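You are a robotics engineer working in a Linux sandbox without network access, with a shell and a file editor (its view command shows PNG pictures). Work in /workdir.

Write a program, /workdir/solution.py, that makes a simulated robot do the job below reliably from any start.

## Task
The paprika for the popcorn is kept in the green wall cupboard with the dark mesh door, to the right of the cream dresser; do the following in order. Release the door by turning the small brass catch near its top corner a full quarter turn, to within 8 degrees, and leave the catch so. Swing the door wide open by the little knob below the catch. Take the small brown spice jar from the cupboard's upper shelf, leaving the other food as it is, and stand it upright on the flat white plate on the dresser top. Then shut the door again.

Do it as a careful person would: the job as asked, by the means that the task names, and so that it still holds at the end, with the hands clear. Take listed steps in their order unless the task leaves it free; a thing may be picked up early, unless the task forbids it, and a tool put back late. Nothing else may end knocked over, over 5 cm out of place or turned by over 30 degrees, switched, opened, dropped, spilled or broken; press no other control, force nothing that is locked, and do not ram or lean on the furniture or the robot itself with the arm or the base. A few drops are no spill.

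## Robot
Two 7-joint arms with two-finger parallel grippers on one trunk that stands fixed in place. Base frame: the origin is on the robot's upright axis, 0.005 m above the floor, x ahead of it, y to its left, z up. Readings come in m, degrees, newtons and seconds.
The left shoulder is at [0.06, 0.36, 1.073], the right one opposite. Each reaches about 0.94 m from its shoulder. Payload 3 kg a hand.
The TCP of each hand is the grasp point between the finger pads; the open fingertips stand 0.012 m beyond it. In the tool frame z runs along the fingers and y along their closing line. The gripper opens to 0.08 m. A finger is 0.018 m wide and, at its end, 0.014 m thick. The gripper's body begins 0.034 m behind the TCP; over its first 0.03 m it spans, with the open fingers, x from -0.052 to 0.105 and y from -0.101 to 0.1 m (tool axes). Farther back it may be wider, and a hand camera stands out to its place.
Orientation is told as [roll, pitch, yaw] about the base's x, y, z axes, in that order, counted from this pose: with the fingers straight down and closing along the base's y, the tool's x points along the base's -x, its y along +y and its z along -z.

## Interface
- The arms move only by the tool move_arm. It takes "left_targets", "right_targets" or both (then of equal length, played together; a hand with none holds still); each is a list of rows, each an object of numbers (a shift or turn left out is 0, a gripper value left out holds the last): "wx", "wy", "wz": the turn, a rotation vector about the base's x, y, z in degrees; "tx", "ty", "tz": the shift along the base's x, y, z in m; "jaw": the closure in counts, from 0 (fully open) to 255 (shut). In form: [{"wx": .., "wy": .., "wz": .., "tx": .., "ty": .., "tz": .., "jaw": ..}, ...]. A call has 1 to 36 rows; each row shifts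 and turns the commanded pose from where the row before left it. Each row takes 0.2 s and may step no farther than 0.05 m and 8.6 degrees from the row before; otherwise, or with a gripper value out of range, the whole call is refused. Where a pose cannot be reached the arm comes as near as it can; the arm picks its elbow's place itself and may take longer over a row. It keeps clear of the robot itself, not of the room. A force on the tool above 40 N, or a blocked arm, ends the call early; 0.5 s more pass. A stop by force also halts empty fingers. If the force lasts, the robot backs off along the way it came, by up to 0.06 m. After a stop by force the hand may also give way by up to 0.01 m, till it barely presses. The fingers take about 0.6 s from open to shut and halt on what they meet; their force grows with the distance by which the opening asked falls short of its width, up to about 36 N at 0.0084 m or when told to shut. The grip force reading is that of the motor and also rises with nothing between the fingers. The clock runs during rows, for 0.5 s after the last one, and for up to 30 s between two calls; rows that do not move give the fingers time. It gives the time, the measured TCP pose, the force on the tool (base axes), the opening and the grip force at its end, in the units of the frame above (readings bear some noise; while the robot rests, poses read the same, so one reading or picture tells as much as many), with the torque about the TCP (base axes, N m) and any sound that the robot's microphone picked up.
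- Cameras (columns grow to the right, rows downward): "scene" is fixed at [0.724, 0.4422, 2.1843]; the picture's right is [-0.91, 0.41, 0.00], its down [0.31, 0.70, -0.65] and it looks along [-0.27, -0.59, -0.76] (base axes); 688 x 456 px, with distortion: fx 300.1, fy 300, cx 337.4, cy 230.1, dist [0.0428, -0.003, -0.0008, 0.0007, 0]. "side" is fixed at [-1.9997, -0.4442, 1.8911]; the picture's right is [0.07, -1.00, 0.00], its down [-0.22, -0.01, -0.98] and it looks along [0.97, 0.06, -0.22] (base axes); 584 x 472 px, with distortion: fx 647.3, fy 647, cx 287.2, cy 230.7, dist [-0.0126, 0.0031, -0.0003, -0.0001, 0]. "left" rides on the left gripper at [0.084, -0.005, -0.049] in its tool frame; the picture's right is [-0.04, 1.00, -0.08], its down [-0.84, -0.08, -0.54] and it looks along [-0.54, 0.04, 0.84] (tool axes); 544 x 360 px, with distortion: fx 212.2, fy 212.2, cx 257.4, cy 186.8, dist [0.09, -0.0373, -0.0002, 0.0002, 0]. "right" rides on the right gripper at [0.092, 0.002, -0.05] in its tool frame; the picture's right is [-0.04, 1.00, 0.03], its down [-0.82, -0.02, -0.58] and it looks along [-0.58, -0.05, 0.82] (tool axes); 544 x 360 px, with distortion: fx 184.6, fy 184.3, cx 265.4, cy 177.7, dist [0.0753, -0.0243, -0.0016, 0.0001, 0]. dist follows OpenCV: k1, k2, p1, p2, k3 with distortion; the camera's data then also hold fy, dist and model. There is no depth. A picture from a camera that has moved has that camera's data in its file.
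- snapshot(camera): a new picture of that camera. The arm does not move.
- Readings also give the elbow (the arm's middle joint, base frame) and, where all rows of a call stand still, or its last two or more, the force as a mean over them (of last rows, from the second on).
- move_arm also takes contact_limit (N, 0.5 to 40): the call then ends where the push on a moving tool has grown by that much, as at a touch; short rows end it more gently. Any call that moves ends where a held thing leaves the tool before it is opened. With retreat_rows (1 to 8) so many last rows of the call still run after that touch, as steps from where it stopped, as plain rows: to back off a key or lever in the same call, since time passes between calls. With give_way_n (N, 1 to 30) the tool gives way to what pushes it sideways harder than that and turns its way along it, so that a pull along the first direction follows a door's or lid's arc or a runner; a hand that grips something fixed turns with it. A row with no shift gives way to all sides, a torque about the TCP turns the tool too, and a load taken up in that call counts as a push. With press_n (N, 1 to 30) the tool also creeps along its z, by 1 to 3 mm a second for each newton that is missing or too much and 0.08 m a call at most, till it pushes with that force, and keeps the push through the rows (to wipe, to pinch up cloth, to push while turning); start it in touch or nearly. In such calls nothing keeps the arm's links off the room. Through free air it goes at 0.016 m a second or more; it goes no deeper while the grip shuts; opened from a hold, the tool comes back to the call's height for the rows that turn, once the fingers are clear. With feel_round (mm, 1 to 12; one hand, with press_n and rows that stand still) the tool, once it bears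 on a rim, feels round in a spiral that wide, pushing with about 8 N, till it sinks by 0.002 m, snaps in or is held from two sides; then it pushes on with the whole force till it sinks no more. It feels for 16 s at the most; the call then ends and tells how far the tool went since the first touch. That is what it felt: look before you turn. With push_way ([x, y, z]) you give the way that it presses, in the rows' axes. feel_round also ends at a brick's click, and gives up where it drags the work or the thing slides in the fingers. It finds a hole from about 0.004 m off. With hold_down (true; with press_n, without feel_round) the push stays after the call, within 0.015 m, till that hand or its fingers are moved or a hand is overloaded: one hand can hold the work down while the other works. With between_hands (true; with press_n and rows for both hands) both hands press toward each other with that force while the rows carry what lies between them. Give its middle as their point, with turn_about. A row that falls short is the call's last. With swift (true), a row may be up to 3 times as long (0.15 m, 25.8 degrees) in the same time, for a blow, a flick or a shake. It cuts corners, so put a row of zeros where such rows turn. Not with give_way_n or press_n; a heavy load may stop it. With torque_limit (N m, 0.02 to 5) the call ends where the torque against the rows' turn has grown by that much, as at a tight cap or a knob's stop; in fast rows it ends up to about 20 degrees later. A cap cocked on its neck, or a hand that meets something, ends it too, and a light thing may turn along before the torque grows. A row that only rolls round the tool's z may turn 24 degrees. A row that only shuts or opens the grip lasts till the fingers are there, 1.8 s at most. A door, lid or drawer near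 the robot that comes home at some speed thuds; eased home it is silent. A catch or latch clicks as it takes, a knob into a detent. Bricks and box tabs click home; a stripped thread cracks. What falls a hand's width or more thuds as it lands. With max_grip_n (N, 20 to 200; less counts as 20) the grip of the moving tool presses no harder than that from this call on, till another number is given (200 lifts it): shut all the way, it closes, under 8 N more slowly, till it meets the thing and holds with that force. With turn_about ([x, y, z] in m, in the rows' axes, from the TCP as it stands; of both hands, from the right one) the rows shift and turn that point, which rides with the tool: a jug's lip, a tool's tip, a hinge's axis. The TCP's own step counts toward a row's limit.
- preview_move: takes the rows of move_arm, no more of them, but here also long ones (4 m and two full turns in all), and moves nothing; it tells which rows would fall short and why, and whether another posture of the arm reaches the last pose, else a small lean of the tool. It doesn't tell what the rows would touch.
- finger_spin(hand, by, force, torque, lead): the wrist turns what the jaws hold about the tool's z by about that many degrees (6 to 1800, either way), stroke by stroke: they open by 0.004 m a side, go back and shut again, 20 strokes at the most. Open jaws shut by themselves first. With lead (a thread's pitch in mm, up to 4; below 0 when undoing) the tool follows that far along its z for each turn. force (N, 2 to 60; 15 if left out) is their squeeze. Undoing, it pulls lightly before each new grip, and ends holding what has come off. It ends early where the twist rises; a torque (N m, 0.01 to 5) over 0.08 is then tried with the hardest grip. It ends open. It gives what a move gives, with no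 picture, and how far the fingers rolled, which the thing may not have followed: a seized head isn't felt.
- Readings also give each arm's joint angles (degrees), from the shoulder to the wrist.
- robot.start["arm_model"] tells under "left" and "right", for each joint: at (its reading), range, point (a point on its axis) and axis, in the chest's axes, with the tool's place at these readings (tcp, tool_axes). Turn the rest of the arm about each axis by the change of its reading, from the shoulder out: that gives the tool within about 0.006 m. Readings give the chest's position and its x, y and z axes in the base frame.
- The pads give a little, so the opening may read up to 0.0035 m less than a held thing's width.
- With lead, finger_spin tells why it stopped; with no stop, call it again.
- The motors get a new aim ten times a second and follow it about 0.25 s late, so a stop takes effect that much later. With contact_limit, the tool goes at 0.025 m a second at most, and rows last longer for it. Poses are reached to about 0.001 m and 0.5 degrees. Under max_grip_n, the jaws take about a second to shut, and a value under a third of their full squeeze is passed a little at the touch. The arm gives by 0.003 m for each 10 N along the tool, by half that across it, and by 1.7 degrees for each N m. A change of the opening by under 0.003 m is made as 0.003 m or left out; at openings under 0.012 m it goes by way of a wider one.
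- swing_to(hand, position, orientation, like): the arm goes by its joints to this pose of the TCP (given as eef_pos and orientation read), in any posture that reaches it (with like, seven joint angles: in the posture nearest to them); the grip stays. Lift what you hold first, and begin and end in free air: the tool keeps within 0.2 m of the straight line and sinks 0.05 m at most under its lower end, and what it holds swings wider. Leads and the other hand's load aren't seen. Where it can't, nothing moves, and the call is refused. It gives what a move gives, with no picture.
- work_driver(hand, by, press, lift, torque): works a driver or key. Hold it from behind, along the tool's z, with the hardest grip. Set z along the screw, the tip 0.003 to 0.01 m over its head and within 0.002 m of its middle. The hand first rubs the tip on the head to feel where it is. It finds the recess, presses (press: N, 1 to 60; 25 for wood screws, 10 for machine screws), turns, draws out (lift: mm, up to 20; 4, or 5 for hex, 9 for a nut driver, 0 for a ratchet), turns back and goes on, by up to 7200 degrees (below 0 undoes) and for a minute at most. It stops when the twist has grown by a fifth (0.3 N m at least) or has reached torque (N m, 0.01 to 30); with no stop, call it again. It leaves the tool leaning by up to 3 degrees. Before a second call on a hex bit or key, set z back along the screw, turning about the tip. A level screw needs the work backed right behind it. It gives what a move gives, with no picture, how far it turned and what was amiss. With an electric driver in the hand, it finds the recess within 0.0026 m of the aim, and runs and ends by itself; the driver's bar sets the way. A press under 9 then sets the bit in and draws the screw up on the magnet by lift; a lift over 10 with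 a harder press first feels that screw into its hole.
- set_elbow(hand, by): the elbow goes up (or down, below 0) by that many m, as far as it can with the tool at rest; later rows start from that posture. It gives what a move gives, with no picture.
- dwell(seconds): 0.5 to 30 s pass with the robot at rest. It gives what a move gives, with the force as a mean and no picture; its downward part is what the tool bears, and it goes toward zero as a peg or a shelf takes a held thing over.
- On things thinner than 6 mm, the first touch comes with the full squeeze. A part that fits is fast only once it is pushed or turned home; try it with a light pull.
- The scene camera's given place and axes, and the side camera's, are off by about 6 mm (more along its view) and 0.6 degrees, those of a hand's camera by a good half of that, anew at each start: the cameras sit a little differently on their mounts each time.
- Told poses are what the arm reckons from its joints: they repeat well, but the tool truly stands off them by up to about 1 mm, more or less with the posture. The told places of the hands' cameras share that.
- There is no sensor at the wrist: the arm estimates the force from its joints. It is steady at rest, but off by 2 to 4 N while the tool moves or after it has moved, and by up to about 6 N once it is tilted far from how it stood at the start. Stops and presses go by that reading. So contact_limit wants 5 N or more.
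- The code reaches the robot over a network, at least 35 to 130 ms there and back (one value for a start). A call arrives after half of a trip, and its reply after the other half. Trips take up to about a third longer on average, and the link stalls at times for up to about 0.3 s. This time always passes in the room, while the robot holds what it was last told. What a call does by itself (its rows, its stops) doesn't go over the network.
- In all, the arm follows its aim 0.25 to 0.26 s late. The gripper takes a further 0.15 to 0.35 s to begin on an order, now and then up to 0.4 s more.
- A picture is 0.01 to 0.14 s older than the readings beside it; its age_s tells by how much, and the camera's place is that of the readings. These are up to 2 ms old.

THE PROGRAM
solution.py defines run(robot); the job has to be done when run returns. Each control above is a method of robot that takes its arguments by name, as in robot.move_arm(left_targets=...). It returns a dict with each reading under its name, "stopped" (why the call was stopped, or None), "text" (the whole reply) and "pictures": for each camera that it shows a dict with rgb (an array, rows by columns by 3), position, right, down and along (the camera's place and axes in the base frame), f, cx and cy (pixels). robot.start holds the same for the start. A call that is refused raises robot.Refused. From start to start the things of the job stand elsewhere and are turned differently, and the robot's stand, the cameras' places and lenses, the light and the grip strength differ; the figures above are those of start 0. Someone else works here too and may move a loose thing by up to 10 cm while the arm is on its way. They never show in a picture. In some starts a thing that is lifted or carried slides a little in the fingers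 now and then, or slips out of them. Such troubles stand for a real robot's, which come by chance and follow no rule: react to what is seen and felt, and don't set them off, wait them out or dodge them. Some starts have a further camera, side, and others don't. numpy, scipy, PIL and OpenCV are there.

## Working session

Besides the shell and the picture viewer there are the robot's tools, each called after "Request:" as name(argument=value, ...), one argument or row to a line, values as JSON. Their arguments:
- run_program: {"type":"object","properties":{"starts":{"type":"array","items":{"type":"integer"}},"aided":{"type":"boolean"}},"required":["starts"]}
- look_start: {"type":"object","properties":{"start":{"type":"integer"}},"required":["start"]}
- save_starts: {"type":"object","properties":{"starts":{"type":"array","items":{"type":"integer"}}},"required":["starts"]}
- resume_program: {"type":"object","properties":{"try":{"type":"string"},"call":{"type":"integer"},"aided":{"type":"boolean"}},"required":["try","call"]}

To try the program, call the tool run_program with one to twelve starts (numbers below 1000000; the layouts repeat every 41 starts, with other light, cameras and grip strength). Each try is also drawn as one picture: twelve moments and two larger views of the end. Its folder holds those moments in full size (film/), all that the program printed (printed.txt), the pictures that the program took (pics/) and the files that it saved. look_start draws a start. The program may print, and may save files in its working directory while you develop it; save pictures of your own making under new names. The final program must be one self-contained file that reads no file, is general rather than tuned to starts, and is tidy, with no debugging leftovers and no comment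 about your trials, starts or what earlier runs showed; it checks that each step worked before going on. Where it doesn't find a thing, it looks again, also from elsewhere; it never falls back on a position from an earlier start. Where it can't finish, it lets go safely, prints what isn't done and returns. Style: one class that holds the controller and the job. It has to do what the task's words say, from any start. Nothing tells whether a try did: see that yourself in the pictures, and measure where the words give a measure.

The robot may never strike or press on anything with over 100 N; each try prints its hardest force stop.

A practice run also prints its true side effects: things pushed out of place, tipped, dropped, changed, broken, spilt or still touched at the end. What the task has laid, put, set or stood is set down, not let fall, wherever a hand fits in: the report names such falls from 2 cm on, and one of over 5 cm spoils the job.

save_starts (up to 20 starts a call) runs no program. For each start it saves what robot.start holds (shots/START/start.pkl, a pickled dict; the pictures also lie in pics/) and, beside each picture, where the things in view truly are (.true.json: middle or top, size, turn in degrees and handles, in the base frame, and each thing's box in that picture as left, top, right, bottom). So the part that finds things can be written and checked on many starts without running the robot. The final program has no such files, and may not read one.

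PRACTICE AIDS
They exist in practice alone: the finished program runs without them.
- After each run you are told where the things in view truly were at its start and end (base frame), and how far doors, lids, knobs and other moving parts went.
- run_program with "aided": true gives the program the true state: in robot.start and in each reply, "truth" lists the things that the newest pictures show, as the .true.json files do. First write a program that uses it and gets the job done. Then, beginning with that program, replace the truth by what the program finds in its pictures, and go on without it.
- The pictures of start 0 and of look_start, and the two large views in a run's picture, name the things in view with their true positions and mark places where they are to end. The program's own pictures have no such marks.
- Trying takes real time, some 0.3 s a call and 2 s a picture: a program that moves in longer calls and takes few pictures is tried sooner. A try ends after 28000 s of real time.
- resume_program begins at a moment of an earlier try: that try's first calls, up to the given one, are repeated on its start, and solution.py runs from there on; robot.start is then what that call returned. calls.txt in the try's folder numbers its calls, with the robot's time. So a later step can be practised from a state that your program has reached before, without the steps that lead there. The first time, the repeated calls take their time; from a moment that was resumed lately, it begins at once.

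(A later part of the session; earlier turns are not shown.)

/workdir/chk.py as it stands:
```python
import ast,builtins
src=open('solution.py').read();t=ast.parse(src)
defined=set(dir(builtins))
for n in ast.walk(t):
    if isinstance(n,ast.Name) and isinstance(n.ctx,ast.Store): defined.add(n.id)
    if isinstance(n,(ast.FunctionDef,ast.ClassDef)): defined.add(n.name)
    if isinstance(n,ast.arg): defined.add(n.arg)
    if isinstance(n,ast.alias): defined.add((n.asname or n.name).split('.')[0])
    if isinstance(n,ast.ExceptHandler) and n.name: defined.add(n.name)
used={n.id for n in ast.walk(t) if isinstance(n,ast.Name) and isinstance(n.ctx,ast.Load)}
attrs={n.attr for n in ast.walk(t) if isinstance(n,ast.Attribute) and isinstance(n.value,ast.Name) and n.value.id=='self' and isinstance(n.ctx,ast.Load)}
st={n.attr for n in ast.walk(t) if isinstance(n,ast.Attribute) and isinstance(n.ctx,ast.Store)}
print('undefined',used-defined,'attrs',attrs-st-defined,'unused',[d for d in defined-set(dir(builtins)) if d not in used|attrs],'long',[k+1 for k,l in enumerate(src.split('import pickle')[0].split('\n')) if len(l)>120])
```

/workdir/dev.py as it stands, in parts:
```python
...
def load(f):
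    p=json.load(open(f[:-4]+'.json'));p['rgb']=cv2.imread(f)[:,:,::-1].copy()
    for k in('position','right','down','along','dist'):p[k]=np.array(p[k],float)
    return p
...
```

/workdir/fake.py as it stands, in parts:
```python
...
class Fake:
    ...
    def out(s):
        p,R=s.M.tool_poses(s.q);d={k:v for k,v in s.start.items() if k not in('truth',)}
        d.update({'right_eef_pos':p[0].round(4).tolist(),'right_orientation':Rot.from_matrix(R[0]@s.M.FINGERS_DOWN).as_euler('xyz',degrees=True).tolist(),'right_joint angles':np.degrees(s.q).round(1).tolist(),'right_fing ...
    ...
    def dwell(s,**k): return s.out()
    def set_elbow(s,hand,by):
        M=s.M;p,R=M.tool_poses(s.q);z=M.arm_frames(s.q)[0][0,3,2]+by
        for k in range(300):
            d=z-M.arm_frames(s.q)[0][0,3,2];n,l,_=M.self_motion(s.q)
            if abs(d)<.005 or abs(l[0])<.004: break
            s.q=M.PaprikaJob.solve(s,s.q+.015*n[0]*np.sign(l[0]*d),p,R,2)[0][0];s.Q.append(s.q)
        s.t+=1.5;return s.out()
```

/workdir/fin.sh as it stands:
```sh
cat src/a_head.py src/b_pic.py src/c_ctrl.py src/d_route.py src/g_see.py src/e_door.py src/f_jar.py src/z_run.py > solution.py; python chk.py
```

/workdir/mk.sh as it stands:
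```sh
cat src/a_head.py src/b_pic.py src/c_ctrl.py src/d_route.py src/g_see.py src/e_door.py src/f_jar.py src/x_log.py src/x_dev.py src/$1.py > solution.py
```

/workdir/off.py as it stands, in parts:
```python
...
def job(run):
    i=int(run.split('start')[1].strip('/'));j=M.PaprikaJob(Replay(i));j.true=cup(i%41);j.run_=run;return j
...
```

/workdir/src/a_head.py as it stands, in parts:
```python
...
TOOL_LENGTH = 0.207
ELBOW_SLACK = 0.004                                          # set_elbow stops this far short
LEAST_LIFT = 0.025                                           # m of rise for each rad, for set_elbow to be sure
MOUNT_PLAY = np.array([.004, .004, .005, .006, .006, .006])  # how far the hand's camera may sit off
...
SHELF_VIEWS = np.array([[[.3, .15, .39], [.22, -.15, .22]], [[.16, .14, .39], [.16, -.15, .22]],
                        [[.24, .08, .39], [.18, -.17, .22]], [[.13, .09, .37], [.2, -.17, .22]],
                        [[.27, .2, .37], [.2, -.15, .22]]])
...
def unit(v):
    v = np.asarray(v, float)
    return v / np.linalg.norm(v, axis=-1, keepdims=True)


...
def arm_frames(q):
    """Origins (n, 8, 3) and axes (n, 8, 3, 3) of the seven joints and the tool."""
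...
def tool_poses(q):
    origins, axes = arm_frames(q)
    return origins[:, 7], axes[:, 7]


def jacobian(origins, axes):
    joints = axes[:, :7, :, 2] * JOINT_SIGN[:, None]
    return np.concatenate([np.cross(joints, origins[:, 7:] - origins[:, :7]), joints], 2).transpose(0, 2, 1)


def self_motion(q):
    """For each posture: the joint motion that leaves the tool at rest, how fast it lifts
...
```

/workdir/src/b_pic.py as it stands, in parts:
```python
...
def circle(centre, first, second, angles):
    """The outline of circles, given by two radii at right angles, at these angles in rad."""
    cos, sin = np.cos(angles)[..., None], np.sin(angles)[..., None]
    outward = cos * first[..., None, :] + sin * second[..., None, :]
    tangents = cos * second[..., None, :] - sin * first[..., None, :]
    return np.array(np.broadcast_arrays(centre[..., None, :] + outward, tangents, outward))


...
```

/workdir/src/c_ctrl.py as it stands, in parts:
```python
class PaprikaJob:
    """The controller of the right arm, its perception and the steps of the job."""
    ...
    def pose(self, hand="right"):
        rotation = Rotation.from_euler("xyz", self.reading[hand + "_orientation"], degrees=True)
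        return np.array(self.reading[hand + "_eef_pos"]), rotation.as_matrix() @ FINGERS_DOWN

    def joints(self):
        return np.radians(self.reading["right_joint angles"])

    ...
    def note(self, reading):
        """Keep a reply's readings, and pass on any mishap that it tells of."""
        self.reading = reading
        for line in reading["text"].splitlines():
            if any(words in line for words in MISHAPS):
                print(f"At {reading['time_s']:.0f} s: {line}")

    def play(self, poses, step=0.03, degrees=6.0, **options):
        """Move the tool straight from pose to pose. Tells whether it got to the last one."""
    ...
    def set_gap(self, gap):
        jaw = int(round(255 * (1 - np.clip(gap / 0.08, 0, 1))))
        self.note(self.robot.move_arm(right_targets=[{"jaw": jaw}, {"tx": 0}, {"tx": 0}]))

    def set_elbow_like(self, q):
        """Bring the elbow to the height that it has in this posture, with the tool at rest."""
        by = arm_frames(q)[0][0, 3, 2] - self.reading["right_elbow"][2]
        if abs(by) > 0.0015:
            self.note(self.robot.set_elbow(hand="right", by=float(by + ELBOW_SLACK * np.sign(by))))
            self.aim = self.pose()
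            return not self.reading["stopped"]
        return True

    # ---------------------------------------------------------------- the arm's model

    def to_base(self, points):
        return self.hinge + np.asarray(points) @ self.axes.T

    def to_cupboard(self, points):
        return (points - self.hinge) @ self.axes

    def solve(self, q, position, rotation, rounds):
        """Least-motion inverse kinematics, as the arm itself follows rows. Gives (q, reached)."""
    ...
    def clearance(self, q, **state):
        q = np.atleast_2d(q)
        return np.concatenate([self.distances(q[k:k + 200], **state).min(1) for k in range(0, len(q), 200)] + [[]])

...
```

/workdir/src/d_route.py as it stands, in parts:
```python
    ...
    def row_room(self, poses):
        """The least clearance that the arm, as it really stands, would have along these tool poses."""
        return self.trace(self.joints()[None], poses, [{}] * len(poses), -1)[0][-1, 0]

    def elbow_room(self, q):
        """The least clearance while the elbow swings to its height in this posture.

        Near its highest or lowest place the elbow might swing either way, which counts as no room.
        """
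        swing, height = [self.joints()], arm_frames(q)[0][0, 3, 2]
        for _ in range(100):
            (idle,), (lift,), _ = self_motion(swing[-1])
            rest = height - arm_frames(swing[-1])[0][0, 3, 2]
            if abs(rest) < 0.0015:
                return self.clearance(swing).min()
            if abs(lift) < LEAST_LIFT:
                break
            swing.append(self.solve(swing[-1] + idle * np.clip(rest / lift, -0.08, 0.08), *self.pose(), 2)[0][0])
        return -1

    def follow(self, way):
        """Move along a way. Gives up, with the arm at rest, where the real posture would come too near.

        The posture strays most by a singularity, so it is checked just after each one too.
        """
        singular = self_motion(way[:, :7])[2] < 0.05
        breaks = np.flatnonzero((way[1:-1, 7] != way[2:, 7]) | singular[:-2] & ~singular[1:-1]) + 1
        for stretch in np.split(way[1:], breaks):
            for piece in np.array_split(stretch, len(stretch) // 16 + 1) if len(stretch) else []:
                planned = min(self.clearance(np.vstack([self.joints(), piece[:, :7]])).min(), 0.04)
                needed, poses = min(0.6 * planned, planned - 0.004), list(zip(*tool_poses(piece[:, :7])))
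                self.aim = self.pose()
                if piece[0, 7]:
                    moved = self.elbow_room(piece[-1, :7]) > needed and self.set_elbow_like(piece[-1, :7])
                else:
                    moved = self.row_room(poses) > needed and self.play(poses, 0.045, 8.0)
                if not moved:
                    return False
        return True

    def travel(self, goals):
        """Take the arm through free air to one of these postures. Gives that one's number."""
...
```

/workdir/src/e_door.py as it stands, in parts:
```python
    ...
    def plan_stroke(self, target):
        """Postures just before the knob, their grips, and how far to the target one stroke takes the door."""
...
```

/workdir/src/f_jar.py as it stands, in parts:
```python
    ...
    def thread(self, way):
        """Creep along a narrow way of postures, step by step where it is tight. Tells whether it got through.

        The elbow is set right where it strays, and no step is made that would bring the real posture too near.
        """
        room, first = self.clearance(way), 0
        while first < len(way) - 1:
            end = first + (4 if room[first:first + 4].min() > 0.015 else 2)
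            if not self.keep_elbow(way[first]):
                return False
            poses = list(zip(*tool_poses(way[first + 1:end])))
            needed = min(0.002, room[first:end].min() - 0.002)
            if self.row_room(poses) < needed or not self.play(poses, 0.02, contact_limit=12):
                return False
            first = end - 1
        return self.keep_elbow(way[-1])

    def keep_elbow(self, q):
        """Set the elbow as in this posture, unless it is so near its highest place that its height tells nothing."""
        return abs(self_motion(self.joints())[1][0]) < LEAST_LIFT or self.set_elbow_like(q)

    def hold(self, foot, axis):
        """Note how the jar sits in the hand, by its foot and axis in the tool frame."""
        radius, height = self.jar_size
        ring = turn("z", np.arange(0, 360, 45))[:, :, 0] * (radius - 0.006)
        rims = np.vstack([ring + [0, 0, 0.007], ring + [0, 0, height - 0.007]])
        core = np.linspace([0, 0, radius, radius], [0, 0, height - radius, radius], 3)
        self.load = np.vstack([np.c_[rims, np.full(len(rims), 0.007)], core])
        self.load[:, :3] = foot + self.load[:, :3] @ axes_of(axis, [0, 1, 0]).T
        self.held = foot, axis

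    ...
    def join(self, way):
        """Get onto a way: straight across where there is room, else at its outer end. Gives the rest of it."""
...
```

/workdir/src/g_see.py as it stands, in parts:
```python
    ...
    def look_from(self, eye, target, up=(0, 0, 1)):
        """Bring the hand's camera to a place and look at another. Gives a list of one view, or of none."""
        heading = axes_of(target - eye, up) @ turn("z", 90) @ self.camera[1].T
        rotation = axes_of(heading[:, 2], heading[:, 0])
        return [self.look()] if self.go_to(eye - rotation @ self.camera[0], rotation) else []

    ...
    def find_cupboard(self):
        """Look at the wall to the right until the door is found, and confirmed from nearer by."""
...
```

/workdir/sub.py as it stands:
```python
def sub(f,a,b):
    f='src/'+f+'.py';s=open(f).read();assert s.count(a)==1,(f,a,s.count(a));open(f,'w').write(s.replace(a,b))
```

Request:
run_program(
  starts=[36],
  aided=true,
)

```text
start 36: the program crashed; ended at 64 s after 33 calls; force stops 0; side effects: none; picture: runs/051_start36/film.png
truly, at the start (base frame, m): meat safe catch middle [0.659, -0.767, 1.499], turned to -0.0 degrees (shut 0.0, open 90.0); meat safe door middle [0.462, -0.782, 1.419], turned to 0.0 degrees (shut 0.0, open 105.0); spice jar middle [0.325, -0.903, 1.467], turned -22.0 degrees; enamel plate middle [0.682, 0.054, 0.869], turned 175.0 degrees; dial scale pan middle [0.786, -0.463, 1.057], slid to 0.0 (shut 0.0, open 0.03); enamel mug middle [0.903, -0.303, 1.439], turned 171.0 degrees; grater crank middle [0.74, 0.489, 0.947], turned to 0.0 degrees (shut 0.0, open 360.0); napkin ring drawer middle [0.964, -0.514, 1.315], slid to 0.0 (shut 0.0, open 0.122); dial scale middle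 [0.787, -0.463, 0.939], turned -92.0 degrees; toothpick drawer middle [0.975, -0.175, 1.315], slid to 0.0 (shut 0.0, open 0.122)
truly, at the end (base frame, m): meat safe catch middle [0.659, -0.767, 1.499], turned to -0.0 degrees (shut 0.0, open 90.0); meat safe door middle [0.462, -0.782, 1.419], turned to 0.0 degrees (shut 0.0, open 105.0); spice jar middle [0.325, -0.903, 1.467], turned -22.0 degrees; enamel plate middle [0.682, 0.054, 0.869], turned 175.0 degrees; grater crank middle [0.74, 0.489, 0.947], turned to 0.0 degrees (shut 0.0, open 360.0); sandwich press lid middle [-0.063, -0.75, 0.942], turned to -0.0 degrees (shut 0.0, open 100.0)
truly, parts that move: meat safe catch turns from 0 (shut) to 90 (open) degrees: -0 at the start, -0 to -0 on the way, -0 at the end; meat safe door turns from 0 (shut) to 105 (open) degrees: 0 at the start, 0 to 0 on the way, 0 at the end; dial scale pan slides from 0 (shut) to 30 (open) mm: 0 at the start, 0 to 0 on the way, 0 at the end; grater crank turns from 0 (shut) to 360 (open) degrees: 0 at the start, 0 to 0 on the way, 0 at the end; napkin ring drawer slides from 0 (shut) to 122 (open) mm: 0 at the start, 0 to 0 on the way, 0 at the end; toothpick drawer slides from 0 (shut) to 122 (open) mm: 0 at the start, 0 to 0 on the way, 0 at the end; sandwich press lid turns from 0 (shut) to 100 (open) degrees: -0 at the start, -0 to -0 on the way, -0 at the end
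-0.008 [26.6, -31.4, 42.2] 1.375 [24.6, -32.3, 44.3, 164.5] 1.3719 []
-0.012 [28.6, -30.4, 40.1] 1.3779 [24.2, -32.6, 44.8, 164.5] 1.3712 []
-0.18 [28.5, -30.4, 40.2] 1.3771 [0.7, -68.0, 78.9, 167.0] 1.2062 []
-0.2 [29.0, -30.1, 39.7] 1.3779 [-0.4, -73.1, 81.9, 166.7] 1.1759 []
-0.23 [29.2, -29.9, 39.5] 1.3791 [-1.0, -75.8, 83.3, 166.4] 1.16 []
-0.26 [29.4, -30.0, 39.2] 1.3791 [-1.4, -81.0, 85.8, 166.2] 1.1281 []
0.06 [29.2, -30.0, 39.5] 1.379 [50.8, -24.2, 17.4, 162.8] 1.394 ['right hand out of reac']
0.1 [29.3, -29.9, 39.3] 1.3791 [51.5, -24.0, 16.7, 162.6] 1.394 ['right hand out of reac']
Traceback (most recent call last):
  File "solution.py", line 1536, in run
    a=robot.swing_to(hand='right',position=p[0].tolist(),orientation=o.tolist(),like=np.degrees(q0).tolist())
Refused: it found no way there; nothing moved
```

```bash
cd /workdir && export OMP_NUM_THREADS=1 OPENBLAS_NUM_THREADS=1 && cat > q31.py <<'E'
from off import *
np.set_printoptions(precision=3,suppress=True,linewidth=200)
j=job('start36');j.hinge,j.axes=j.true;j.door=0
for q0 in np.radians([[27.7,-30.6,41,164.1,-41.1,68.4,-144.7],[20.7, 20.3, -23.4, 148.7, -15.4, 138.6, 87.7]]):
  p,R=tool_poses(q0)
  for sg in(1,-1):
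    q=q0;prev=self_motion(q)[0][0]*np.sign(self_motion(q)[1][0])*sg
    for k in range(28 if sg>0 else 13):
        n,l,m=self_motion(q);s=np.sign(n[0]@prev);prev=n[0]*s
        if k%3==0: print(sg,k,np.degrees(q).round(),arm_frames(q)[0][0,3,2].round(4),(l*s).round(3),j.clearance(q).round(3))
        q=j.solve(q+.15*prev,p,R,4)[0][0]
D=np.load('elb.npy');m=np.abs(D[:,0])>30;print(m.sum(),np.percentile((D[m,0]-D[m,1])*np.sign(D[m,0]),[0,5,25,50,75,95,100]))
m=(D[:,0]<-30)&(D[:,2]<.09);print(D[m][:,:6])
E
python q31.py
```

```text
1 0 [  28.  -31.   41.  164.  -41.   68. -145.] 1.3767 [0.046] [0.069]
1 3 [  44.  -25.   25.  163.  -48.   75. -139.] 1.3906 [0.019] [0.073]
1 6 [  61.  -23.    7.  162.  -52.   80. -135.] 1.3958 [0.005] [0.075]
1 9 [  78.  -23.  -10.  162.  -56.   85. -132.] 1.3956 [-0.006] [0.077]
1 12 [  96.  -25.  -27.  161.  -59.   91. -129.] 1.3902 [-0.02] [0.079]
1 15 [ 113.  -30.  -43.  160.  -63.   99. -125.] 1.3758 [-0.048] [0.081]
1 18 [ 128.  -40.  -57.  159.  -68.  110. -121.] 1.3435 [-0.1] [0.083]
1 21 [ 139.  -55.  -65.  158.  -73.  124. -116.] 1.2845 [-0.161] [0.085]
1 24 [ 147.  -71.  -70.  157.  -77.  140. -111.] 1.2023 [-0.201] [0.073]
1 27 [ 153.  -89.  -71.  156.  -81.  157. -107.] 1.1075 [-0.216] [0.025]
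-1 0 [  28.  -31.   41.  164.  -41.   68. -145.] 1.3767 [-0.046] [0.069]
-1 3 [  15.  -39.   55.  165.  -31.   62. -153.] 1.3472 [-0.087] [0.06]
-1 6 [   7.  -50.   66.  166.  -17.   57. -164.] 1.2998 [-0.122] [0.053]
-1 9 [   2.  -62.   75.  167.   -1.   55. -177.] 1.2392 [-0.147] [0.033]
-1 12 [  -1.  -75.   83.  167.   15.   56. -190.] 1.1675 [-0.173] [0.01]
1 0 [ 21.  20. -23. 149. -15. 139.  88.] 1.3431 [0.011] [0.044]
1 3 [  2.  19.  -7. 148. -14. 140.  95.] 1.346 [0.002] [0.038]
1 6 [-16.  19.   9. 148. -13. 142. 102.] 1.3454 [-0.005] [0.033]
1 9 [-35.  21.  25. 147. -12. 143. 109.] 1.3411 [-0.015] [0.028]
1 12 [-52.  26.  40. 147.  -9. 144. 119.] 1.3305 [-0.035] [0.]
1 15 [-55.  27.  42. 147.  -9. 145. 119.] 1.3275 [-0.041] [0.]
1 18 [-55.  27.  42. 147.  -9. 145. 119.] 1.3274 [-0.041] [0.]
1 21 [-55.  27.  42. 147.  -9. 145. 119.] 1.3274 [-0.041] [0.]
1 24 [-55.  27.  42. 147.  -9. 145. 119.] 1.3274 [-0.041] [0.]
1 27 [-55.  27.  42. 147.  -9. 145. 119.] 1.3274 [-0.041] [0.]
-1 0 [ 21.  20. -23. 149. -15. 139.  88.] 1.3431 [-0.011] [0.044]
-1 3 [ 39.  24. -39. 149. -16. 137.  79.] 1.3345 [-0.029] [0.044]
-1 6 [ 56.  32. -52. 150. -17. 133.  68.] 1.3135 [-0.069] [0.042]
-1 9 [ 70.  45. -60. 151. -17. 129.  53.] 1.2695 [-0.128] [0.043]
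-1 12 [ 80.  60. -64. 152. -16. 124.  37.] 1.1996 [-0.18] [0.044]
248 [-6.456 -3.3    0.086  1.827  3.823  7.018 10.154]
[[ -51.745  -48.       0.085    0.088    0.542    1.1  ]
 [ -62.941  -62.9      0.088    0.061    0.814    1.4  ]
 [ -37.936  -33.9      0.081    0.077    0.429    1.1  ]
 [ -65.332  -62.1      0.052    0.08     0.891    1.5  ]
 [ -86.186  -87.       0.078    0.066    1.097    1.5  ]
 [ -98.315  -96.       0.082    0.104    0.983    1.5  ]
 [ -45.557  -45.       0.043    0.115    0.599    1.3  ]
 [ -94.455  -97.2      0.075    0.114    0.993    1.5  ]
 [ -57.794  -57.9      0.08     0.08     0.701    1.3  ]
 [ -36.528  -35.       0.075    0.077    0.452    1.2  ]
 [ -59.298  -62.1      0.057    0.142    0.612    1.3  ]
 [-110.506 -108.9      0.069    0.06     1.446    1.9  ]
 [ -60.917  -65.       0.058    0.11     0.733    1.3  ]
 [ -34.32   -32.8      0.05     0.09     0.462    1.2  ]
 [ -57.711  -59.       0.059    0.086    0.8      1.4  ]
 [ -53.165  -49.1      0.067    0.088    0.613    1.3  ]
 [ -36.744  -35.       0.072    0.123    0.363    1.1  ]
 [ -41.101  -35.       0.085    0.117    0.336    1.1  ]
 [ -39.395  -36.       0.086    0.074    0.446    1.1  ]
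 [ -42.978  -41.2      0.068    0.061    0.617    1.2  ]
 [ -84.39   -85.9      0.089    0.059    1.085    1.5  ]
 [ -39.658  -40.1      0.073    0.063    0.571    1.2  ]
 [ -39.939  -38.8      0.073    0.071    0.537    1.2  ]
 [ -35.338  -36.       0.071    0.058    0.54     1.2  ]
 [ -32.107  -29.2      0.061    0.063    0.462    1.2  ]
 [ -56.372  -51.9      0.053    0.08     0.811    1.5  ]
 [ -84.161  -80.8      0.037    0.087    1.163    1.7  ]
 [ -71.562  -68.7      0.053    0.064    1.075    1.5  ]
 [ -31.129  -25.9      0.053    0.068    0.436    1.2  ]
 [ -69.085  -70.1      0.082    0.086    0.814    1.5  ]
 [ -84.399  -81.9      0.069    0.048    1.24     1.7  ]
 [ -81.183  -78.3      0.077    0.104    0.816    1.3  ]
 [ -45.505  -43.       0.076    0.08     0.538    1.2  ]
 [ -35.174  -34.2      0.08     0.072    0.44     1.2  ]
 [ -43.326  -41.8      0.07     0.087    0.535    1.2  ]
 [ -51.722  -49.       0.074    0.058    0.716    1.3  ]
 [ -39.895  -36.3      0.079    0.059    0.527    1.2  ]
 [ -53.226  -51.       0.051    0.116    0.621    1.3  ]
 [ -33.363  -34.9      0.077    0.077    0.448    1.2  ]
 [ -48.69   -50.2      0.077    0.052    0.736    1.3  ]
 [ -66.032  -63.2      0.054    0.058    1.188    1.7  ]
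 [ -66.049  -62.8      0.058    0.079    0.89     1.5  ]
 [ -49.999  -45.1      0.076    0.065    0.619    1.3  ]
 [ -45.024  -43.       0.05     0.068    0.706    1.3  ]
 [ -74.068  -72.       0.083    0.067    0.917    1.3  ]
 [ -53.391  -51.9      0.072    0.125    0.536    1.2  ]
 [ -33.222  -32.1      0.05     0.101    0.445    1.2  ]
 [ -33.108  -31.1      0.049    0.07     0.541    1.3  ]
 [ -85.553  -88.2      0.059    0.094    1.066    1.5  ]
 [ -72.534  -71.3      0.086    0.078    0.821    1.4  ]
 [ -62.389  -62.1      0.082    0.141    0.546    1.2  ]
 [-119.062 -116.2      0.078    0.077    1.333    1.7  ]
 [ -47.001  -43.9      0.03     0.108    0.623    1.4  ]
 [ -94.553  -91.1      0.052    0.13     0.961    1.5  ]
 [ -40.783  -41.1      0.081    0.069    0.54     1.2  ]
 [ -71.643  -75.1      0.088    0.092    0.813    1.4  ]
 [ -88.572  -83.8      0.067    0.102    0.994    1.6  ]
 [ -61.269  -63.7      0.066    0.111    0.7      1.4  ]
 [ -63.614  -61.9      0.056    0.088    0.83     1.4  ]
 [ -42.745  -38.2      0.088    0.091    0.424    1.2  ]
 [ -91.012  -88.       0.071    0.069    1.173    1.6  ]
 [ -39.705  -37.9      0.043    0.097    0.561    1.3  ]
 [ -41.095  -41.       0.052    0.105    0.521    1.2  ]
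 [ -42.42   -38.2      0.054    0.083    0.528    1.1  ]
 [ -53.708  -57.1      0.04     0.098    0.825    1.4  ]
 [ -95.265  -98.9      0.064    0.1      1.168    1.6  ]
 [ -79.816  -78.9      0.052    0.051    1.368    1.8  ]
 [ -45.655  -46.2      0.086    0.108    0.467    1.2  ]
 [ -48.913  -48.       0.055    0.08     0.72     1.5  ]
 [ -79.386  -75.1      0.076    0.083    0.907    1.5  ]
 [ -43.62   -44.1      0.049    0.118    0.529    1.3  ]
 [ -87.208  -85.2      0.056    0.122    0.908    1.7  ]
 [ -34.488  -31.2      0.088    0.087    0.36     1.2  ]
 [ -49.913  -45.2      0.083    0.087    0.534    1.3  ]
 [ -77.193  -74.6      0.049    0.14     0.8      1.4  ]
 [ -31.575  -30.9      0.053    0.055    0.559    1.2  ]
 [-117.021 -119.4      0.064    0.084    1.438    1.7  ]
 [ -40.796  -37.       0.042    0.079    0.614    1.2  ]
 [ -33.035  -31.1      0.027    0.074    0.637    1.3  ]
 [ -36.995  -30.9      0.063    0.078    0.444    1.3  ]
 [ -30.817  -29.1      0.08     0.086    0.335    1.2  ]
 [ -78.222  -80.       0.086    0.064    0.996    1.5  ]
 [ -32.552  -29.1      0.049    0.054    0.555    1.3  ]
 [ -54.985  -52.9      0.054    0.091    0.718    1.4  ]
 [-104.445 -102.       0.057    0.08     1.344    1.7  ]
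 [ -64.887  -65.       0.084    0.09     0.723    1.3  ]
 [ -88.984  -92.9      0.055    0.132    0.985    1.6  ]
 [ -54.962  -53.8      0.081    0.082    0.652    1.2  ]
 [ -34.06   -30.6      0.025    0.075    0.63     1.3  ]
 [ -68.068  -70.9      0.081    0.112    0.713    1.6  ]
 [ -57.934  -53.       0.039    0.091    0.787    1.3  ]
 [ -56.942  -52.9      0.071    0.091    0.638    1.3  ]
 [ -60.926  -60.       0.08     0.114    0.601    1.3  ]]
```

```bash
cd /workdir && cat > src/x_t11.py <<'E'
def run(robot):
    import pickle
    j=PaprikaJob(robot);j.find_cupboard()
    q0=np.radians([27.7,-30.6,41,164.1,-41.1,68.4,-144.7]);j.travel(q0[None]);L=[];odd=0
    def go(by):
        a=j.reading;b=robot.set_elbow(hand='right',by=float(by));j.note(b);j.aim=j.pose()
        L.append([by,a['right_elbow'][2],b['right_elbow'][2],a['right_joint angles'][0],b['right_joint angles'][0],b['time_s']-a['time_s']])
        if b['right_joint angles'][0]>55 or any('reach' in k for k in b): print(np.round(L[-1],4),[k[:22] for k in b if 'reach' in k]);return True
    for k in range(90):
        if go(j.rng.uniform(-.17,.016) if k%2 else j.rng.uniform(-.03,.016)) or go(1.379-j.reading['right_elbow'][2]):
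            odd+=1
            if odd>4: break
            j.travel(q0[None])
    pickle.dump(L,open('elb.pkl','wb'));print(len(L),odd)
E
sh mk.sh x_t11
```

```text
(no output)
```

Request:
run_program(
  starts=[36],
  aided=true,
)

```text
start 36: the program ran to its end; ended at 256 s after 199 calls; force stops 0; side effects: none; picture: runs/052_start36/film.png
truly, at the start (base frame, m): meat safe catch middle [0.659, -0.767, 1.499], turned to -0.0 degrees (shut 0.0, open 90.0); meat safe door middle [0.462, -0.782, 1.419], turned to 0.0 degrees (shut 0.0, open 105.0); spice jar middle [0.325, -0.903, 1.467], turned -22.0 degrees; enamel plate middle [0.682, 0.054, 0.869], turned 175.0 degrees; dial scale pan middle [0.786, -0.463, 1.057], slid to 0.0 (shut 0.0, open 0.03); enamel mug middle [0.903, -0.303, 1.439], turned 171.0 degrees; grater crank middle [0.74, 0.489, 0.947], turned to 0.0 degrees (shut 0.0, open 360.0); napkin ring drawer middle [0.964, -0.514, 1.315], slid to 0.0 (shut 0.0, open 0.122); dial scale middle [0.787, -0.463, 0.939], turned -92.0 degrees; toothpick drawer middle [0.975, -0.175, 1.315], slid to 0.0 (shut 0.0, open 0.122)
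truly, at the end (base frame, m): meat safe catch middle [0.659, -0.767, 1.499], turned to -0.0 degrees (shut 0.0, open 90.0); meat safe door middle [0.462, -0.782, 1.419], turned to 0.0 degrees (shut 0.0, open 105.0); spice jar middle [0.325, -0.903, 1.467], turned -22.0 degrees; enamel plate middle [0.682, 0.054, 0.869], turned 175.0 degrees; popcorn bowl middle [0.693, -0.21, 0.894], turned -2.0 degrees; grater crank middle [0.74, 0.489, 0.947], turned to 0.0 degrees (shut 0.0, open 360.0)
truly, parts that move: meat safe catch turns from 0 (shut) to 90 (open) degrees: -0 at the start, -0 to -0 on the way, -0 at the end; meat safe door turns from 0 (shut) to 105 (open) degrees: 0 at the start, 0 to 0 on the way, 0 at the end; dial scale pan slides from 0 (shut) to 30 (open) mm: 0 at the start, 0 to 0 on the way, 0 at the end; grater crank turns from 0 (shut) to 360 (open) degrees: 0 at the start, 0 to 0 on the way, 0 at the end; napkin ring drawer slides from 0 (shut) to 122 (open) mm: 0 at the start, 0 to 0 on the way, 0 at the end; toothpick drawer slides from 0 (shut) to 122 (open) mm: 0 at the start, 0 to 0 on the way, 0 at the end
[ -0.0818   1.3759   1.298   27.2    137.       3.1   ] []
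179 1
```

```bash
cd /workdir && export OMP_NUM_THREADS=1 OPENBLAS_NUM_THREADS=1 && cat > q33.py <<'E'
import numpy as np,pickle,matplotlib
E
python q33.py 2>&1 | tail -1; cat > q33.py <<'E'
import numpy as np,pickle,cv2
L=np.array(pickle.load(open('runs/052_start36/elb.pkl','rb')));D=np.load('elb.npy')
def plot(x,y,xr,yr,title):
    im=np.full((420,560,3),255,np.uint8);f=lambda a,b:(int(40+(a-xr[0])/(xr[1]-xr[0])*500),int(390-(b-yr[0])/(yr[1]-yr[0])*360))
    for t in np.linspace(*xr,6): cv2.line(im,f(t,yr[0]),f(t,yr[1]),(220,220,220));cv2.putText(im,f'{t:.3g}',(f(t,0)[0]-12,410),0,.4,(0,0,0))
    for t in np.linspace(*yr,7): cv2.line(im,f(xr[0],t),f(xr[1],t),(220,220,220));cv2.putText(im,f'{t:.3g}',(2,f(0,t)[1]),0,.4,(0,0,0))
    for a,b in zip(x,y): cv2.circle(im,f(a,b),2,(200,0,0),-1)
    cv2.putText(im,title,(60,18),0,.5,(0,0,0));return im
m=L[:,0]<-.005
short=(D[:,0]-D[:,1])*np.sign(D[:,0]);s=np.abs(D[:,0])<25
cv2.imwrite('v/a.png',np.vstack([np.hstack([plot(1000*(L[m,1]+L[m,0])-1200,1000*(L[m,2]-L[m,1]-L[m,0]),(0,200),(-12,12),'exp: target z vs short'),plot(D[:,3],short,(0,.25),(-12,12),'lift vs short')]),np.hstack([plot(np.abs(D[s,0]),D[s,4],(0,25),(0,.36),'by vs joint motion'),plot(D[s,3],D[s,4],(0,.25),(0,.36),'lift vs joint motion')])]))
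E
python q33.py
```

```text
ModuleNotFoundError: No module named 'matplotlib'
```

View /workdir/v/a.png

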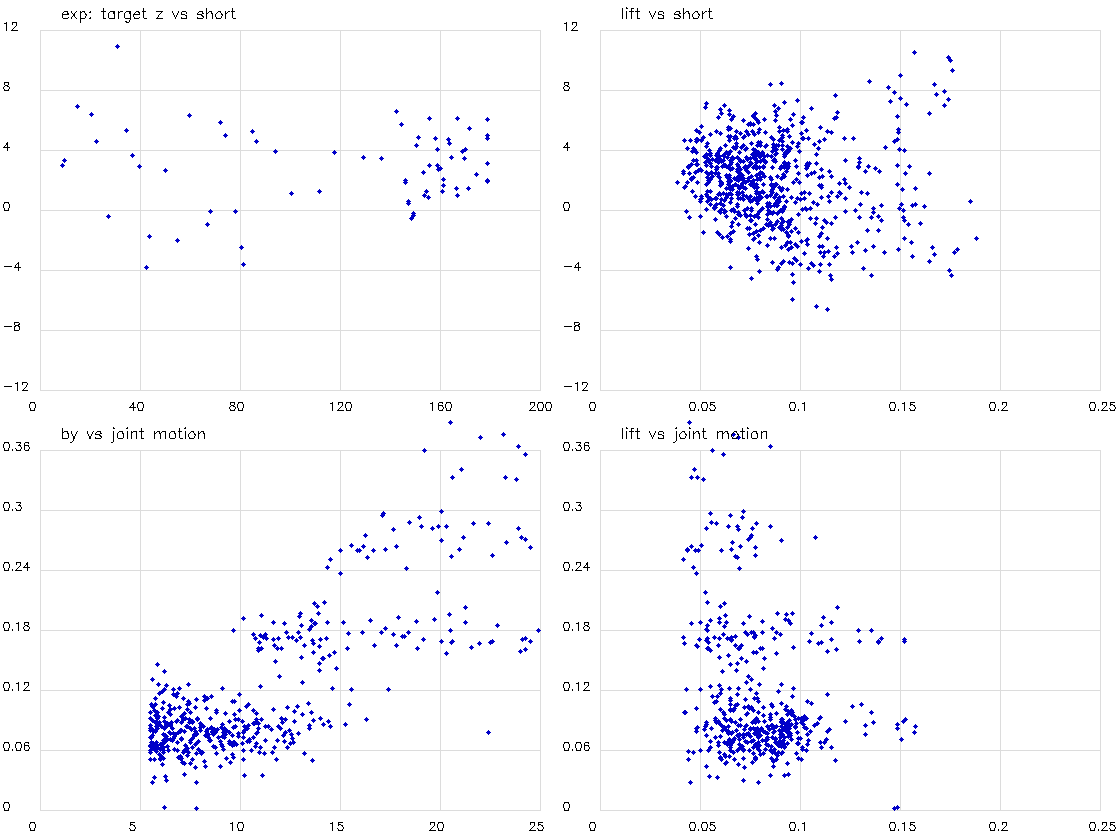

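```bash
cd /workdir && export OMP_NUM_THREADS=1 OPENBLAS_NUM_THREADS=1 && sh fin.sh && cat > q34.py <<'E'
from off import *
np.set_printoptions(precision=3,suppress=True,linewidth=200)
j=job('start36');D=[]
for f in sorted(glob.glob('runs/*/log.pkl')):
    try: L=pickle.load(open(f,'rb'))
    except Exception: continue
    if not L or len(L[0])!=3: continue
    for (n0,k0,a0),(n,k,a) in zip(L,L[1:]):
        if n=='set_elbow':
            q0,q1=np.radians([a0['right_joint angles'],a['right_joint angles']])
            Q=j.solve(np.linspace(q0,q1,12),*tool_poses(q0),6)[0];d=np.diff(Q,axis=0)
            O=arm_frames(Q)[0];ax=unit(O[:,5]-O[:,1]);e=O[:,3]-O[:,1];e=unit(e-(e*ax).sum(1,keepdims=True)*ax)
            D.append([k['by'],np.linalg.norm(d,axis=1).sum(),np.abs(d).max(1).sum(),np.abs(d).sum(),np.linalg.norm(np.diff(e,axis=0),axis=1).sum(),np.linalg.norm(np.diff(O[:,3],axis=0),axis=1).sum(),*q0,*q1])
D=np.array(D);np.save('elb2.npy',D);D=D[D[:,1]>.3]
for c,n in zip(range(1,6),'L2 max L1 swivel arc'.split()):
    S=np.median(D[:,c]/D[:,1])*np.linspace(.07,.12,1000);z=np.exp(2j*np.pi*D[:,c]/S[:,None]).mean(1);b=np.abs(z).argmax();print(n,S[b].round(5),np.abs(z[b]).round(2),(np.angle(z[b])/2/np.pi).round(2))
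E
python q34.py
```

```text
undefined set() attrs set() unused ['run', '_', '__init__'] long []
L2 0.09192 0.58 -0.18
max 0.06109 0.16 0.27
L1 0.21311 0.19 -0.23
swivel 0.06474 0.12 -0.07
arc 0.01081 0.1 -0.14
```

```bash
cd /workdir && export OMP_NUM_THREADS=1 OPENBLAS_NUM_THREADS=1 && cat > q35.py <<'E'
from off import *
np.set_printoptions(precision=3,suppress=True,linewidth=200)
j=job('start36');D=np.load('elb2.npy');q0=D[:,6:13];by=D[:,0];p,R=tool_poses(q0)
obs=np.round((D[:,1]+.016)/.092)
for step in(.08,.084,.0873,.09,.092,.094,.097,.1):
    n,l,_=self_motion(q0);prev=n*np.sign(l*by)[:,None];q=q0;Z=[arm_frames(q)[0][:,3,2]]
    for k in range(24):
        n,l,_=self_motion(q);prev=n*np.sign((n*prev).sum(1))[:,None];q=j.solve(q+step*prev,p,R,3)[0];Z.append(arm_frames(q)[0][:,3,2])
    E=np.abs(np.array(Z)-Z[0]-by);pred=(np.round(E,2)+1e-5*np.arange(25)[:,None]).argmin(0)
    print(step,[(lo,((pred==obs)[(obs>=lo)&(obs<hi)]).mean().round(2),(pred-obs)[(obs>=lo)&(obs<hi)].mean().round(2)) for lo,hi in((0,2),(2,4),(4,8),(8,30))],'nowindow',(E.min(0)>.005).sum())
E
python q35.py | sed 's/np.float64//g'
```

```text
0.08 [(0, (0.92), (0.08)), (2, (0.71), (0.23)), (4, (0.37), (0.63)), (8, (0.01), (1.31))] nowindow 13
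0.084 [(0, (0.94), (0.06)), (2, (0.81), (0.13)), (4, (0.66), (0.34)), (8, (0.37), (0.64))] nowindow 13
0.0873 [(0, (0.97), (0.03)), (2, (0.9), (0.03)), (4, (0.87), (0.13)), (8, (0.64), (0.36))] nowindow 21
0.09 [(0, (0.98), (0.02)), (2, (0.95), (-0.03)), (4, (0.98), (0.02)), (8, (0.94), (0.03))] nowindow 19
0.092 [(0, (0.99), (0.01)), (2, (0.92), (-0.08)), (4, (0.91), (-0.09)), (8, (0.76), (-0.22))] nowindow 26
0.094 [(0, (0.99), (0.01)), (2, (0.87), (-0.13)), (4, (0.8), (-0.2)), (8, (0.63), (-0.35))] nowindow 29
0.097 [(0, (0.99), (0.01)), (2, (0.82), (-0.18)), (4, (0.62), (-0.38)), (8, (0.3), (-0.7))] nowindow 34
0.1 [(0, (0.98), (0.01)), (2, (0.72), (-0.28)), (4, (0.46), (-0.54)), (8, (0.07), (-0.99))] nowindow 39
```

```bash
cd /workdir && export OMP_NUM_THREADS=1 OPENBLAS_NUM_THREADS=1 && cp -r src src_bak8 && python - <<'E'
from sub import sub
sub('a_head','''ELBOW_SLACK = 0.004                                          # set_elbow stops this far short
''','''ELBOW_STEP, ELBOW_SLACK = 0.09, 0.005                        # set_elbow's steps, and how near it has to come
''')
sub('a_head','''def jacobian(origins''','''def elbow_heights(q):
    return arm_frames(q)[0][:, 3, 2]


def jacobian(origins''')
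s=open('src/c_ctrl.py').read();a=s.index('    def set_elbow_like');b=s.index("    # ---------------------------------------------------------------- the arm's model")
open('src/c_ctrl.py','w').write(s[:a]+'''    def set_elbow_like(self, q, needed):
        """Swing the elbow towards its place in this posture, if that leaves so much room. Tells whether all went well.

        The height asked for is that of a whole step, or the elbow might reach it the long way round.
        """
        swing, pose = [self.joints()], tool_poses(self.joints())
        for _ in range(20):
            (idle,), (lift,), _ = self_motion(swing[-1])
            rest = idle @ (q - swing[-1])
            if abs(rest) < 0.52 * ELBOW_STEP or abs(lift) < LEAST_LIFT:
                break
            swing.append(self.solve(swing[-1] + idle * np.sign(rest) * ELBOW_STEP, *pose, 3)[0][0])
        if len(swing) == 1:
            return True
        if self.clearance(swing[1:]).min() < needed:
            return False
        rises = np.diff(elbow_heights(swing))
        by = rises.sum() + np.sign(rises[-1]) * max(0, ELBOW_SLACK - abs(rises[-1]) / 2)
        self.note(self.robot.set_elbow(hand="right", by=float(by)))
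        self.aim = self.pose()
        return not self.reading["stopped"]

'''+s[b:])
s=open('src/d_route.py').read();a=s.index('    def elbow_room');b=s.index("    def follow")
open('src/d_route.py','w').write(s[:a]+s[b:])
sub('d_route','self.elbow_room(piece[-1, :7]) > needed and self.set_elbow_like(piece[-1, :7])','self.set_elbow_like(piece[-1, :7], needed)')
s=open('src/f_jar.py').read();a=s.index('    def keep_elbow');b=s.index("    def hold(")
open('src/f_jar.py','w').write(s[:a]+s[b:])
sub('f_jar','''            if not self.keep_elbow(way[first]):
                return False
            poses = list(zip(*tool_poses(way[first + 1:end])))
            needed = min(0.002, room[first:end].min() - 0.002)
            if self.row_room(poses) < needed or not self.play(poses, 0.02, contact_limit=12):
                return False
            first = end - 1
        return self.keep_elbow(way[-1])
''','''            poses = list(zip(*tool_poses(way[first + 1:end])))
            needed = min(0.002, room[first:end].min() - 0.002)
            self.set_elbow_like(way[first], needed)
            if self.row_room(poses) < needed or not self.play(poses, 0.02, contact_limit=12):
                return False
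            first = end - 1
        return True
''')
E
cat q26.py q29.py; sh fin.sh
```

```text
from lay import *
for i in map(int,sys.argv[1:]):
  j=setup(i);print(i,j.jar,'shoulder',j.to_cupboard(SHOULDER))
  for s in (GRASPS[2][:4],GRASPS[4][:4],(0.5,.013,.012,.9)):
    q=max(j.plan_grasp(*s,None)[:6],key=lambda q:j.clearance(q)[0])
    d=j.distances(q)[0];P,r=j.bulk(q);P=j.to_cupboard(P[0]);fr=np.r_[j.ball_frame,[8]*60];B=np.vstack([j.balls,np.zeros((60,4))])
    print('  ',s,d.min().round(4),np.degrees(q).round(),'z',(j.axes.T@tool_poses(q)[1][0])[:,2],'x',(j.axes.T@tool_poses(q)[1][0])[:,0])
    for k in np.argsort(d)[:6]:
      if d[k]<d.min()+.005: print('      ',f'{d[k]:.4f}',*(('f',fr[k],B[k],P[k]) if k<len(P) else (['self','q1','q2','q3','q4','q5','q6','q7','stretch','up'][k-len(P)],)))
print(np.degrees([j.low,j.high]))
from lay import *
from fake import Fake
j=job('start25');j.hinge,j.axes=j.true;j.door=105
F=Fake(M,25);F.q=np.radians([20.7, 20.3, -23.4, 148.7, -15.4, 138.6, 87.7]);j.reading=F.out()
print('lean case',j.elbow_room(np.radians([ 59.,35.,-54.,150.,-17.,133.,65.])),j.elbow_room(np.radians([0.,19.,-5.,148.,-14.,140.,95.])))
for i in map(int,sys.argv[1:]):
    F=Fake(M,i);j=M.PaprikaJob(F);j.hinge,j.axes=cup(i);j.door=105;log=[];f=j.follow;e=j.elbow_room
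    def fo(w): r=f(w);log.append('F' if r else 'x');return r
    def er(q): r=e(q);log.append('%.0f'%(r*1000));return r
    j.follow,j.elbow_room=fo,er
    j.set_gap(.055);q,_,_=j.plan_stroke(0);F.q=q[0];j.reading=F.out();j.aim=j.pose();F.Q=[F.q]
    j.look_from(*j.to_base(SHELF_VIEWS[0]));j.travel(q)
    print(i,' '.join(log),j.clearance(np.array(F.Q)).min().round(4),round(F.t))
undefined set() attrs set() unused ['run', '_', '__init__'] long []
```

```bash
cd /workdir && export OMP_NUM_THREADS=1 OPENBLAS_NUM_THREADS=1 && python - <<'E'
from sub import sub
s=open('src/c_ctrl.py').read();a=s.index('    def set_elbow_like');b=s.index("    # ---------------------------------------------------------------- the arm's model")
open('src/c_ctrl.py','w').write(s[:a]+'''    def set_elbow_like(self, q, needed):
        """Swing the elbow towards its place in this posture, as far as it has the room. Tells whether it went freely.

        The height asked for is that of a whole step, or the elbow might reach it the long way round.
        """
        swing, pose = [self.joints()], tool_poses(self.joints())
        for _ in range(20):
            (idle,), (lift,), _ = self_motion(swing[-1])
            rest = idle @ (q - swing[-1])
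            (stepped,), _ = self.solve(swing[-1] + idle * np.sign(rest) * ELBOW_STEP, *pose, 3)
            if abs(rest) < 0.52 * ELBOW_STEP or abs(lift) < LEAST_LIFT or self.clearance(stepped)[0] < needed:
                break
            swing.append(stepped)
        if len(swing) == 1:
            return True
        rises = np.diff(arm_frames(swing)[0][:, 3, 2])
        by = rises.sum() + np.sign(rises[-1]) * max(0, ELBOW_SLACK - abs(rises[-1]) / 2)
        self.note(self.robot.set_elbow(hand="right", by=float(by)))
        self.aim = self.pose()
        return not self.reading["stopped"]

'''+s[b:])
sub('a_head','''def elbow_heights(q):
    return arm_frames(q)[0][:, 3, 2]


''','')
sub('f_jar','''            self.set_elbow_like(way[first], needed)
            if self.row_room(poses) < needed or not self.play(poses, 0.02, contact_limit=12):
                return False
''','''            if not (self.set_elbow_like(way[first], needed) and self.row_room(poses) >= needed
                    and self.play(poses, 0.02, contact_limit=12)):
                return False
''')
s=open('fake.py').read();a=s.index('    def set_elbow')
open('fake.py','w').write(s[:a]+'''    def set_elbow(s,hand,by):
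        M=s.M;p,R=M.tool_poses(s.q);z=M.arm_frames(s.q)[0][0,3,2]+by;C=[]
        for sg in(1,-1):
            W=[s.q];prev=M.self_motion(s.q)[0][0]*sg
            for k in range(45):
                C.append((round(abs(z-M.arm_frames(W[-1])[0][0,3,2]),2),k,sg,list(W)))
                n=M.self_motion(W[-1])[0][0];prev=n*np.sign(n@prev);q=W[-1]+.09*prev
                if (q<s.low).any() or (q>s.high).any(): break
                W.append(M.PaprikaJob.solve(s,q,p,R,2)[0][0])
        W=min(C,key=lambda c:c[:3])[3];s.Q+=W;s.q=W[-1];s.t+=1.5;return s.out()
''')
E
cat > q29.py <<'E'
from lay import *
from fake import Fake
for i in map(int,sys.argv[1:]):
    F=Fake(M,i);j=M.PaprikaJob(F);j.hinge,j.axes=cup(i);j.door=105;log=[];f=j.follow;e=j.set_elbow_like
    def fo(w): r=f(w);log.append('F' if r else 'x');return r
    def er(q,n): r=e(q,n);log.append('%.2f'%np.linalg.norm(q-F.q));return r
    j.follow,j.set_elbow_like=fo,er
    j.set_gap(.055);q,_,_=j.plan_stroke(0);F.q=q[0];j.reading=F.out();j.aim=j.pose();F.Q=[F.q]
    j.look_from(*j.to_base(SHELF_VIEWS[0]));j.travel(np.radians([[32,73,-129,91,-3,72,-108]])+[.3,0,0,0,0,0,0]);j.travel(q)
    print(i,' '.join(log),j.clearance(np.array(F.Q)).min().round(4),round(F.t))
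E
sh fin.sh; (python q29.py 0 1 2 4 5 25 > o1.txt 2>&1 &  python q29.py 36 31 37 10 11 12 > o2.txt 2>&1; wait); cat o1.txt o2.txt
```

```text
undefined set() attrs set() unused ['_', 'run', '__init__'] long []
0 0.04 F 0.04 0.03 F 0.04 0.03 0.04 0.02 F 0.04 F 0.0163 199
1 0.04 F 0.01 0.00 0.00 F 0.04 F 0.0268 112
2 0.02 0.04 0.03 F 0.02 0.03 0.03 0.02 0.04 0.01 F 0.05 F 0.0138 125
4 0.02 0.04 F 0.04 F 0.03 0.04 F 0.0318 172
5 F 0.04 F 0.04 0.01 0.02 0.03 F 0.0241 138
25 0.02 0.03 F 0.01 0.04 0.01 0.04 F 0.03 0.04 0.03 F 0.0185 180
36 0.04 0.04 F 0.03 F 0.02 0.01 0.03 F 0.0203 181
31 F 0.04 0.02 F 0.04 0.03 0.01 F 0.0187 201
37 0.01 F 0.05 F 0.01 0.04 F 0.01 F 0.0265 163
10 F 0.01 0.04 F 0.03 0.03 0.01 0.02 F 0.0195 144
11 0.02 F 0.03 0.03 F 0.01 0.52 0.79 x 0.03 0.02 F 0.0199 200
12 F F 0.00 0.03 0.04 0.01 F 0.01 0.01 0.01 F 0.0218 180
```

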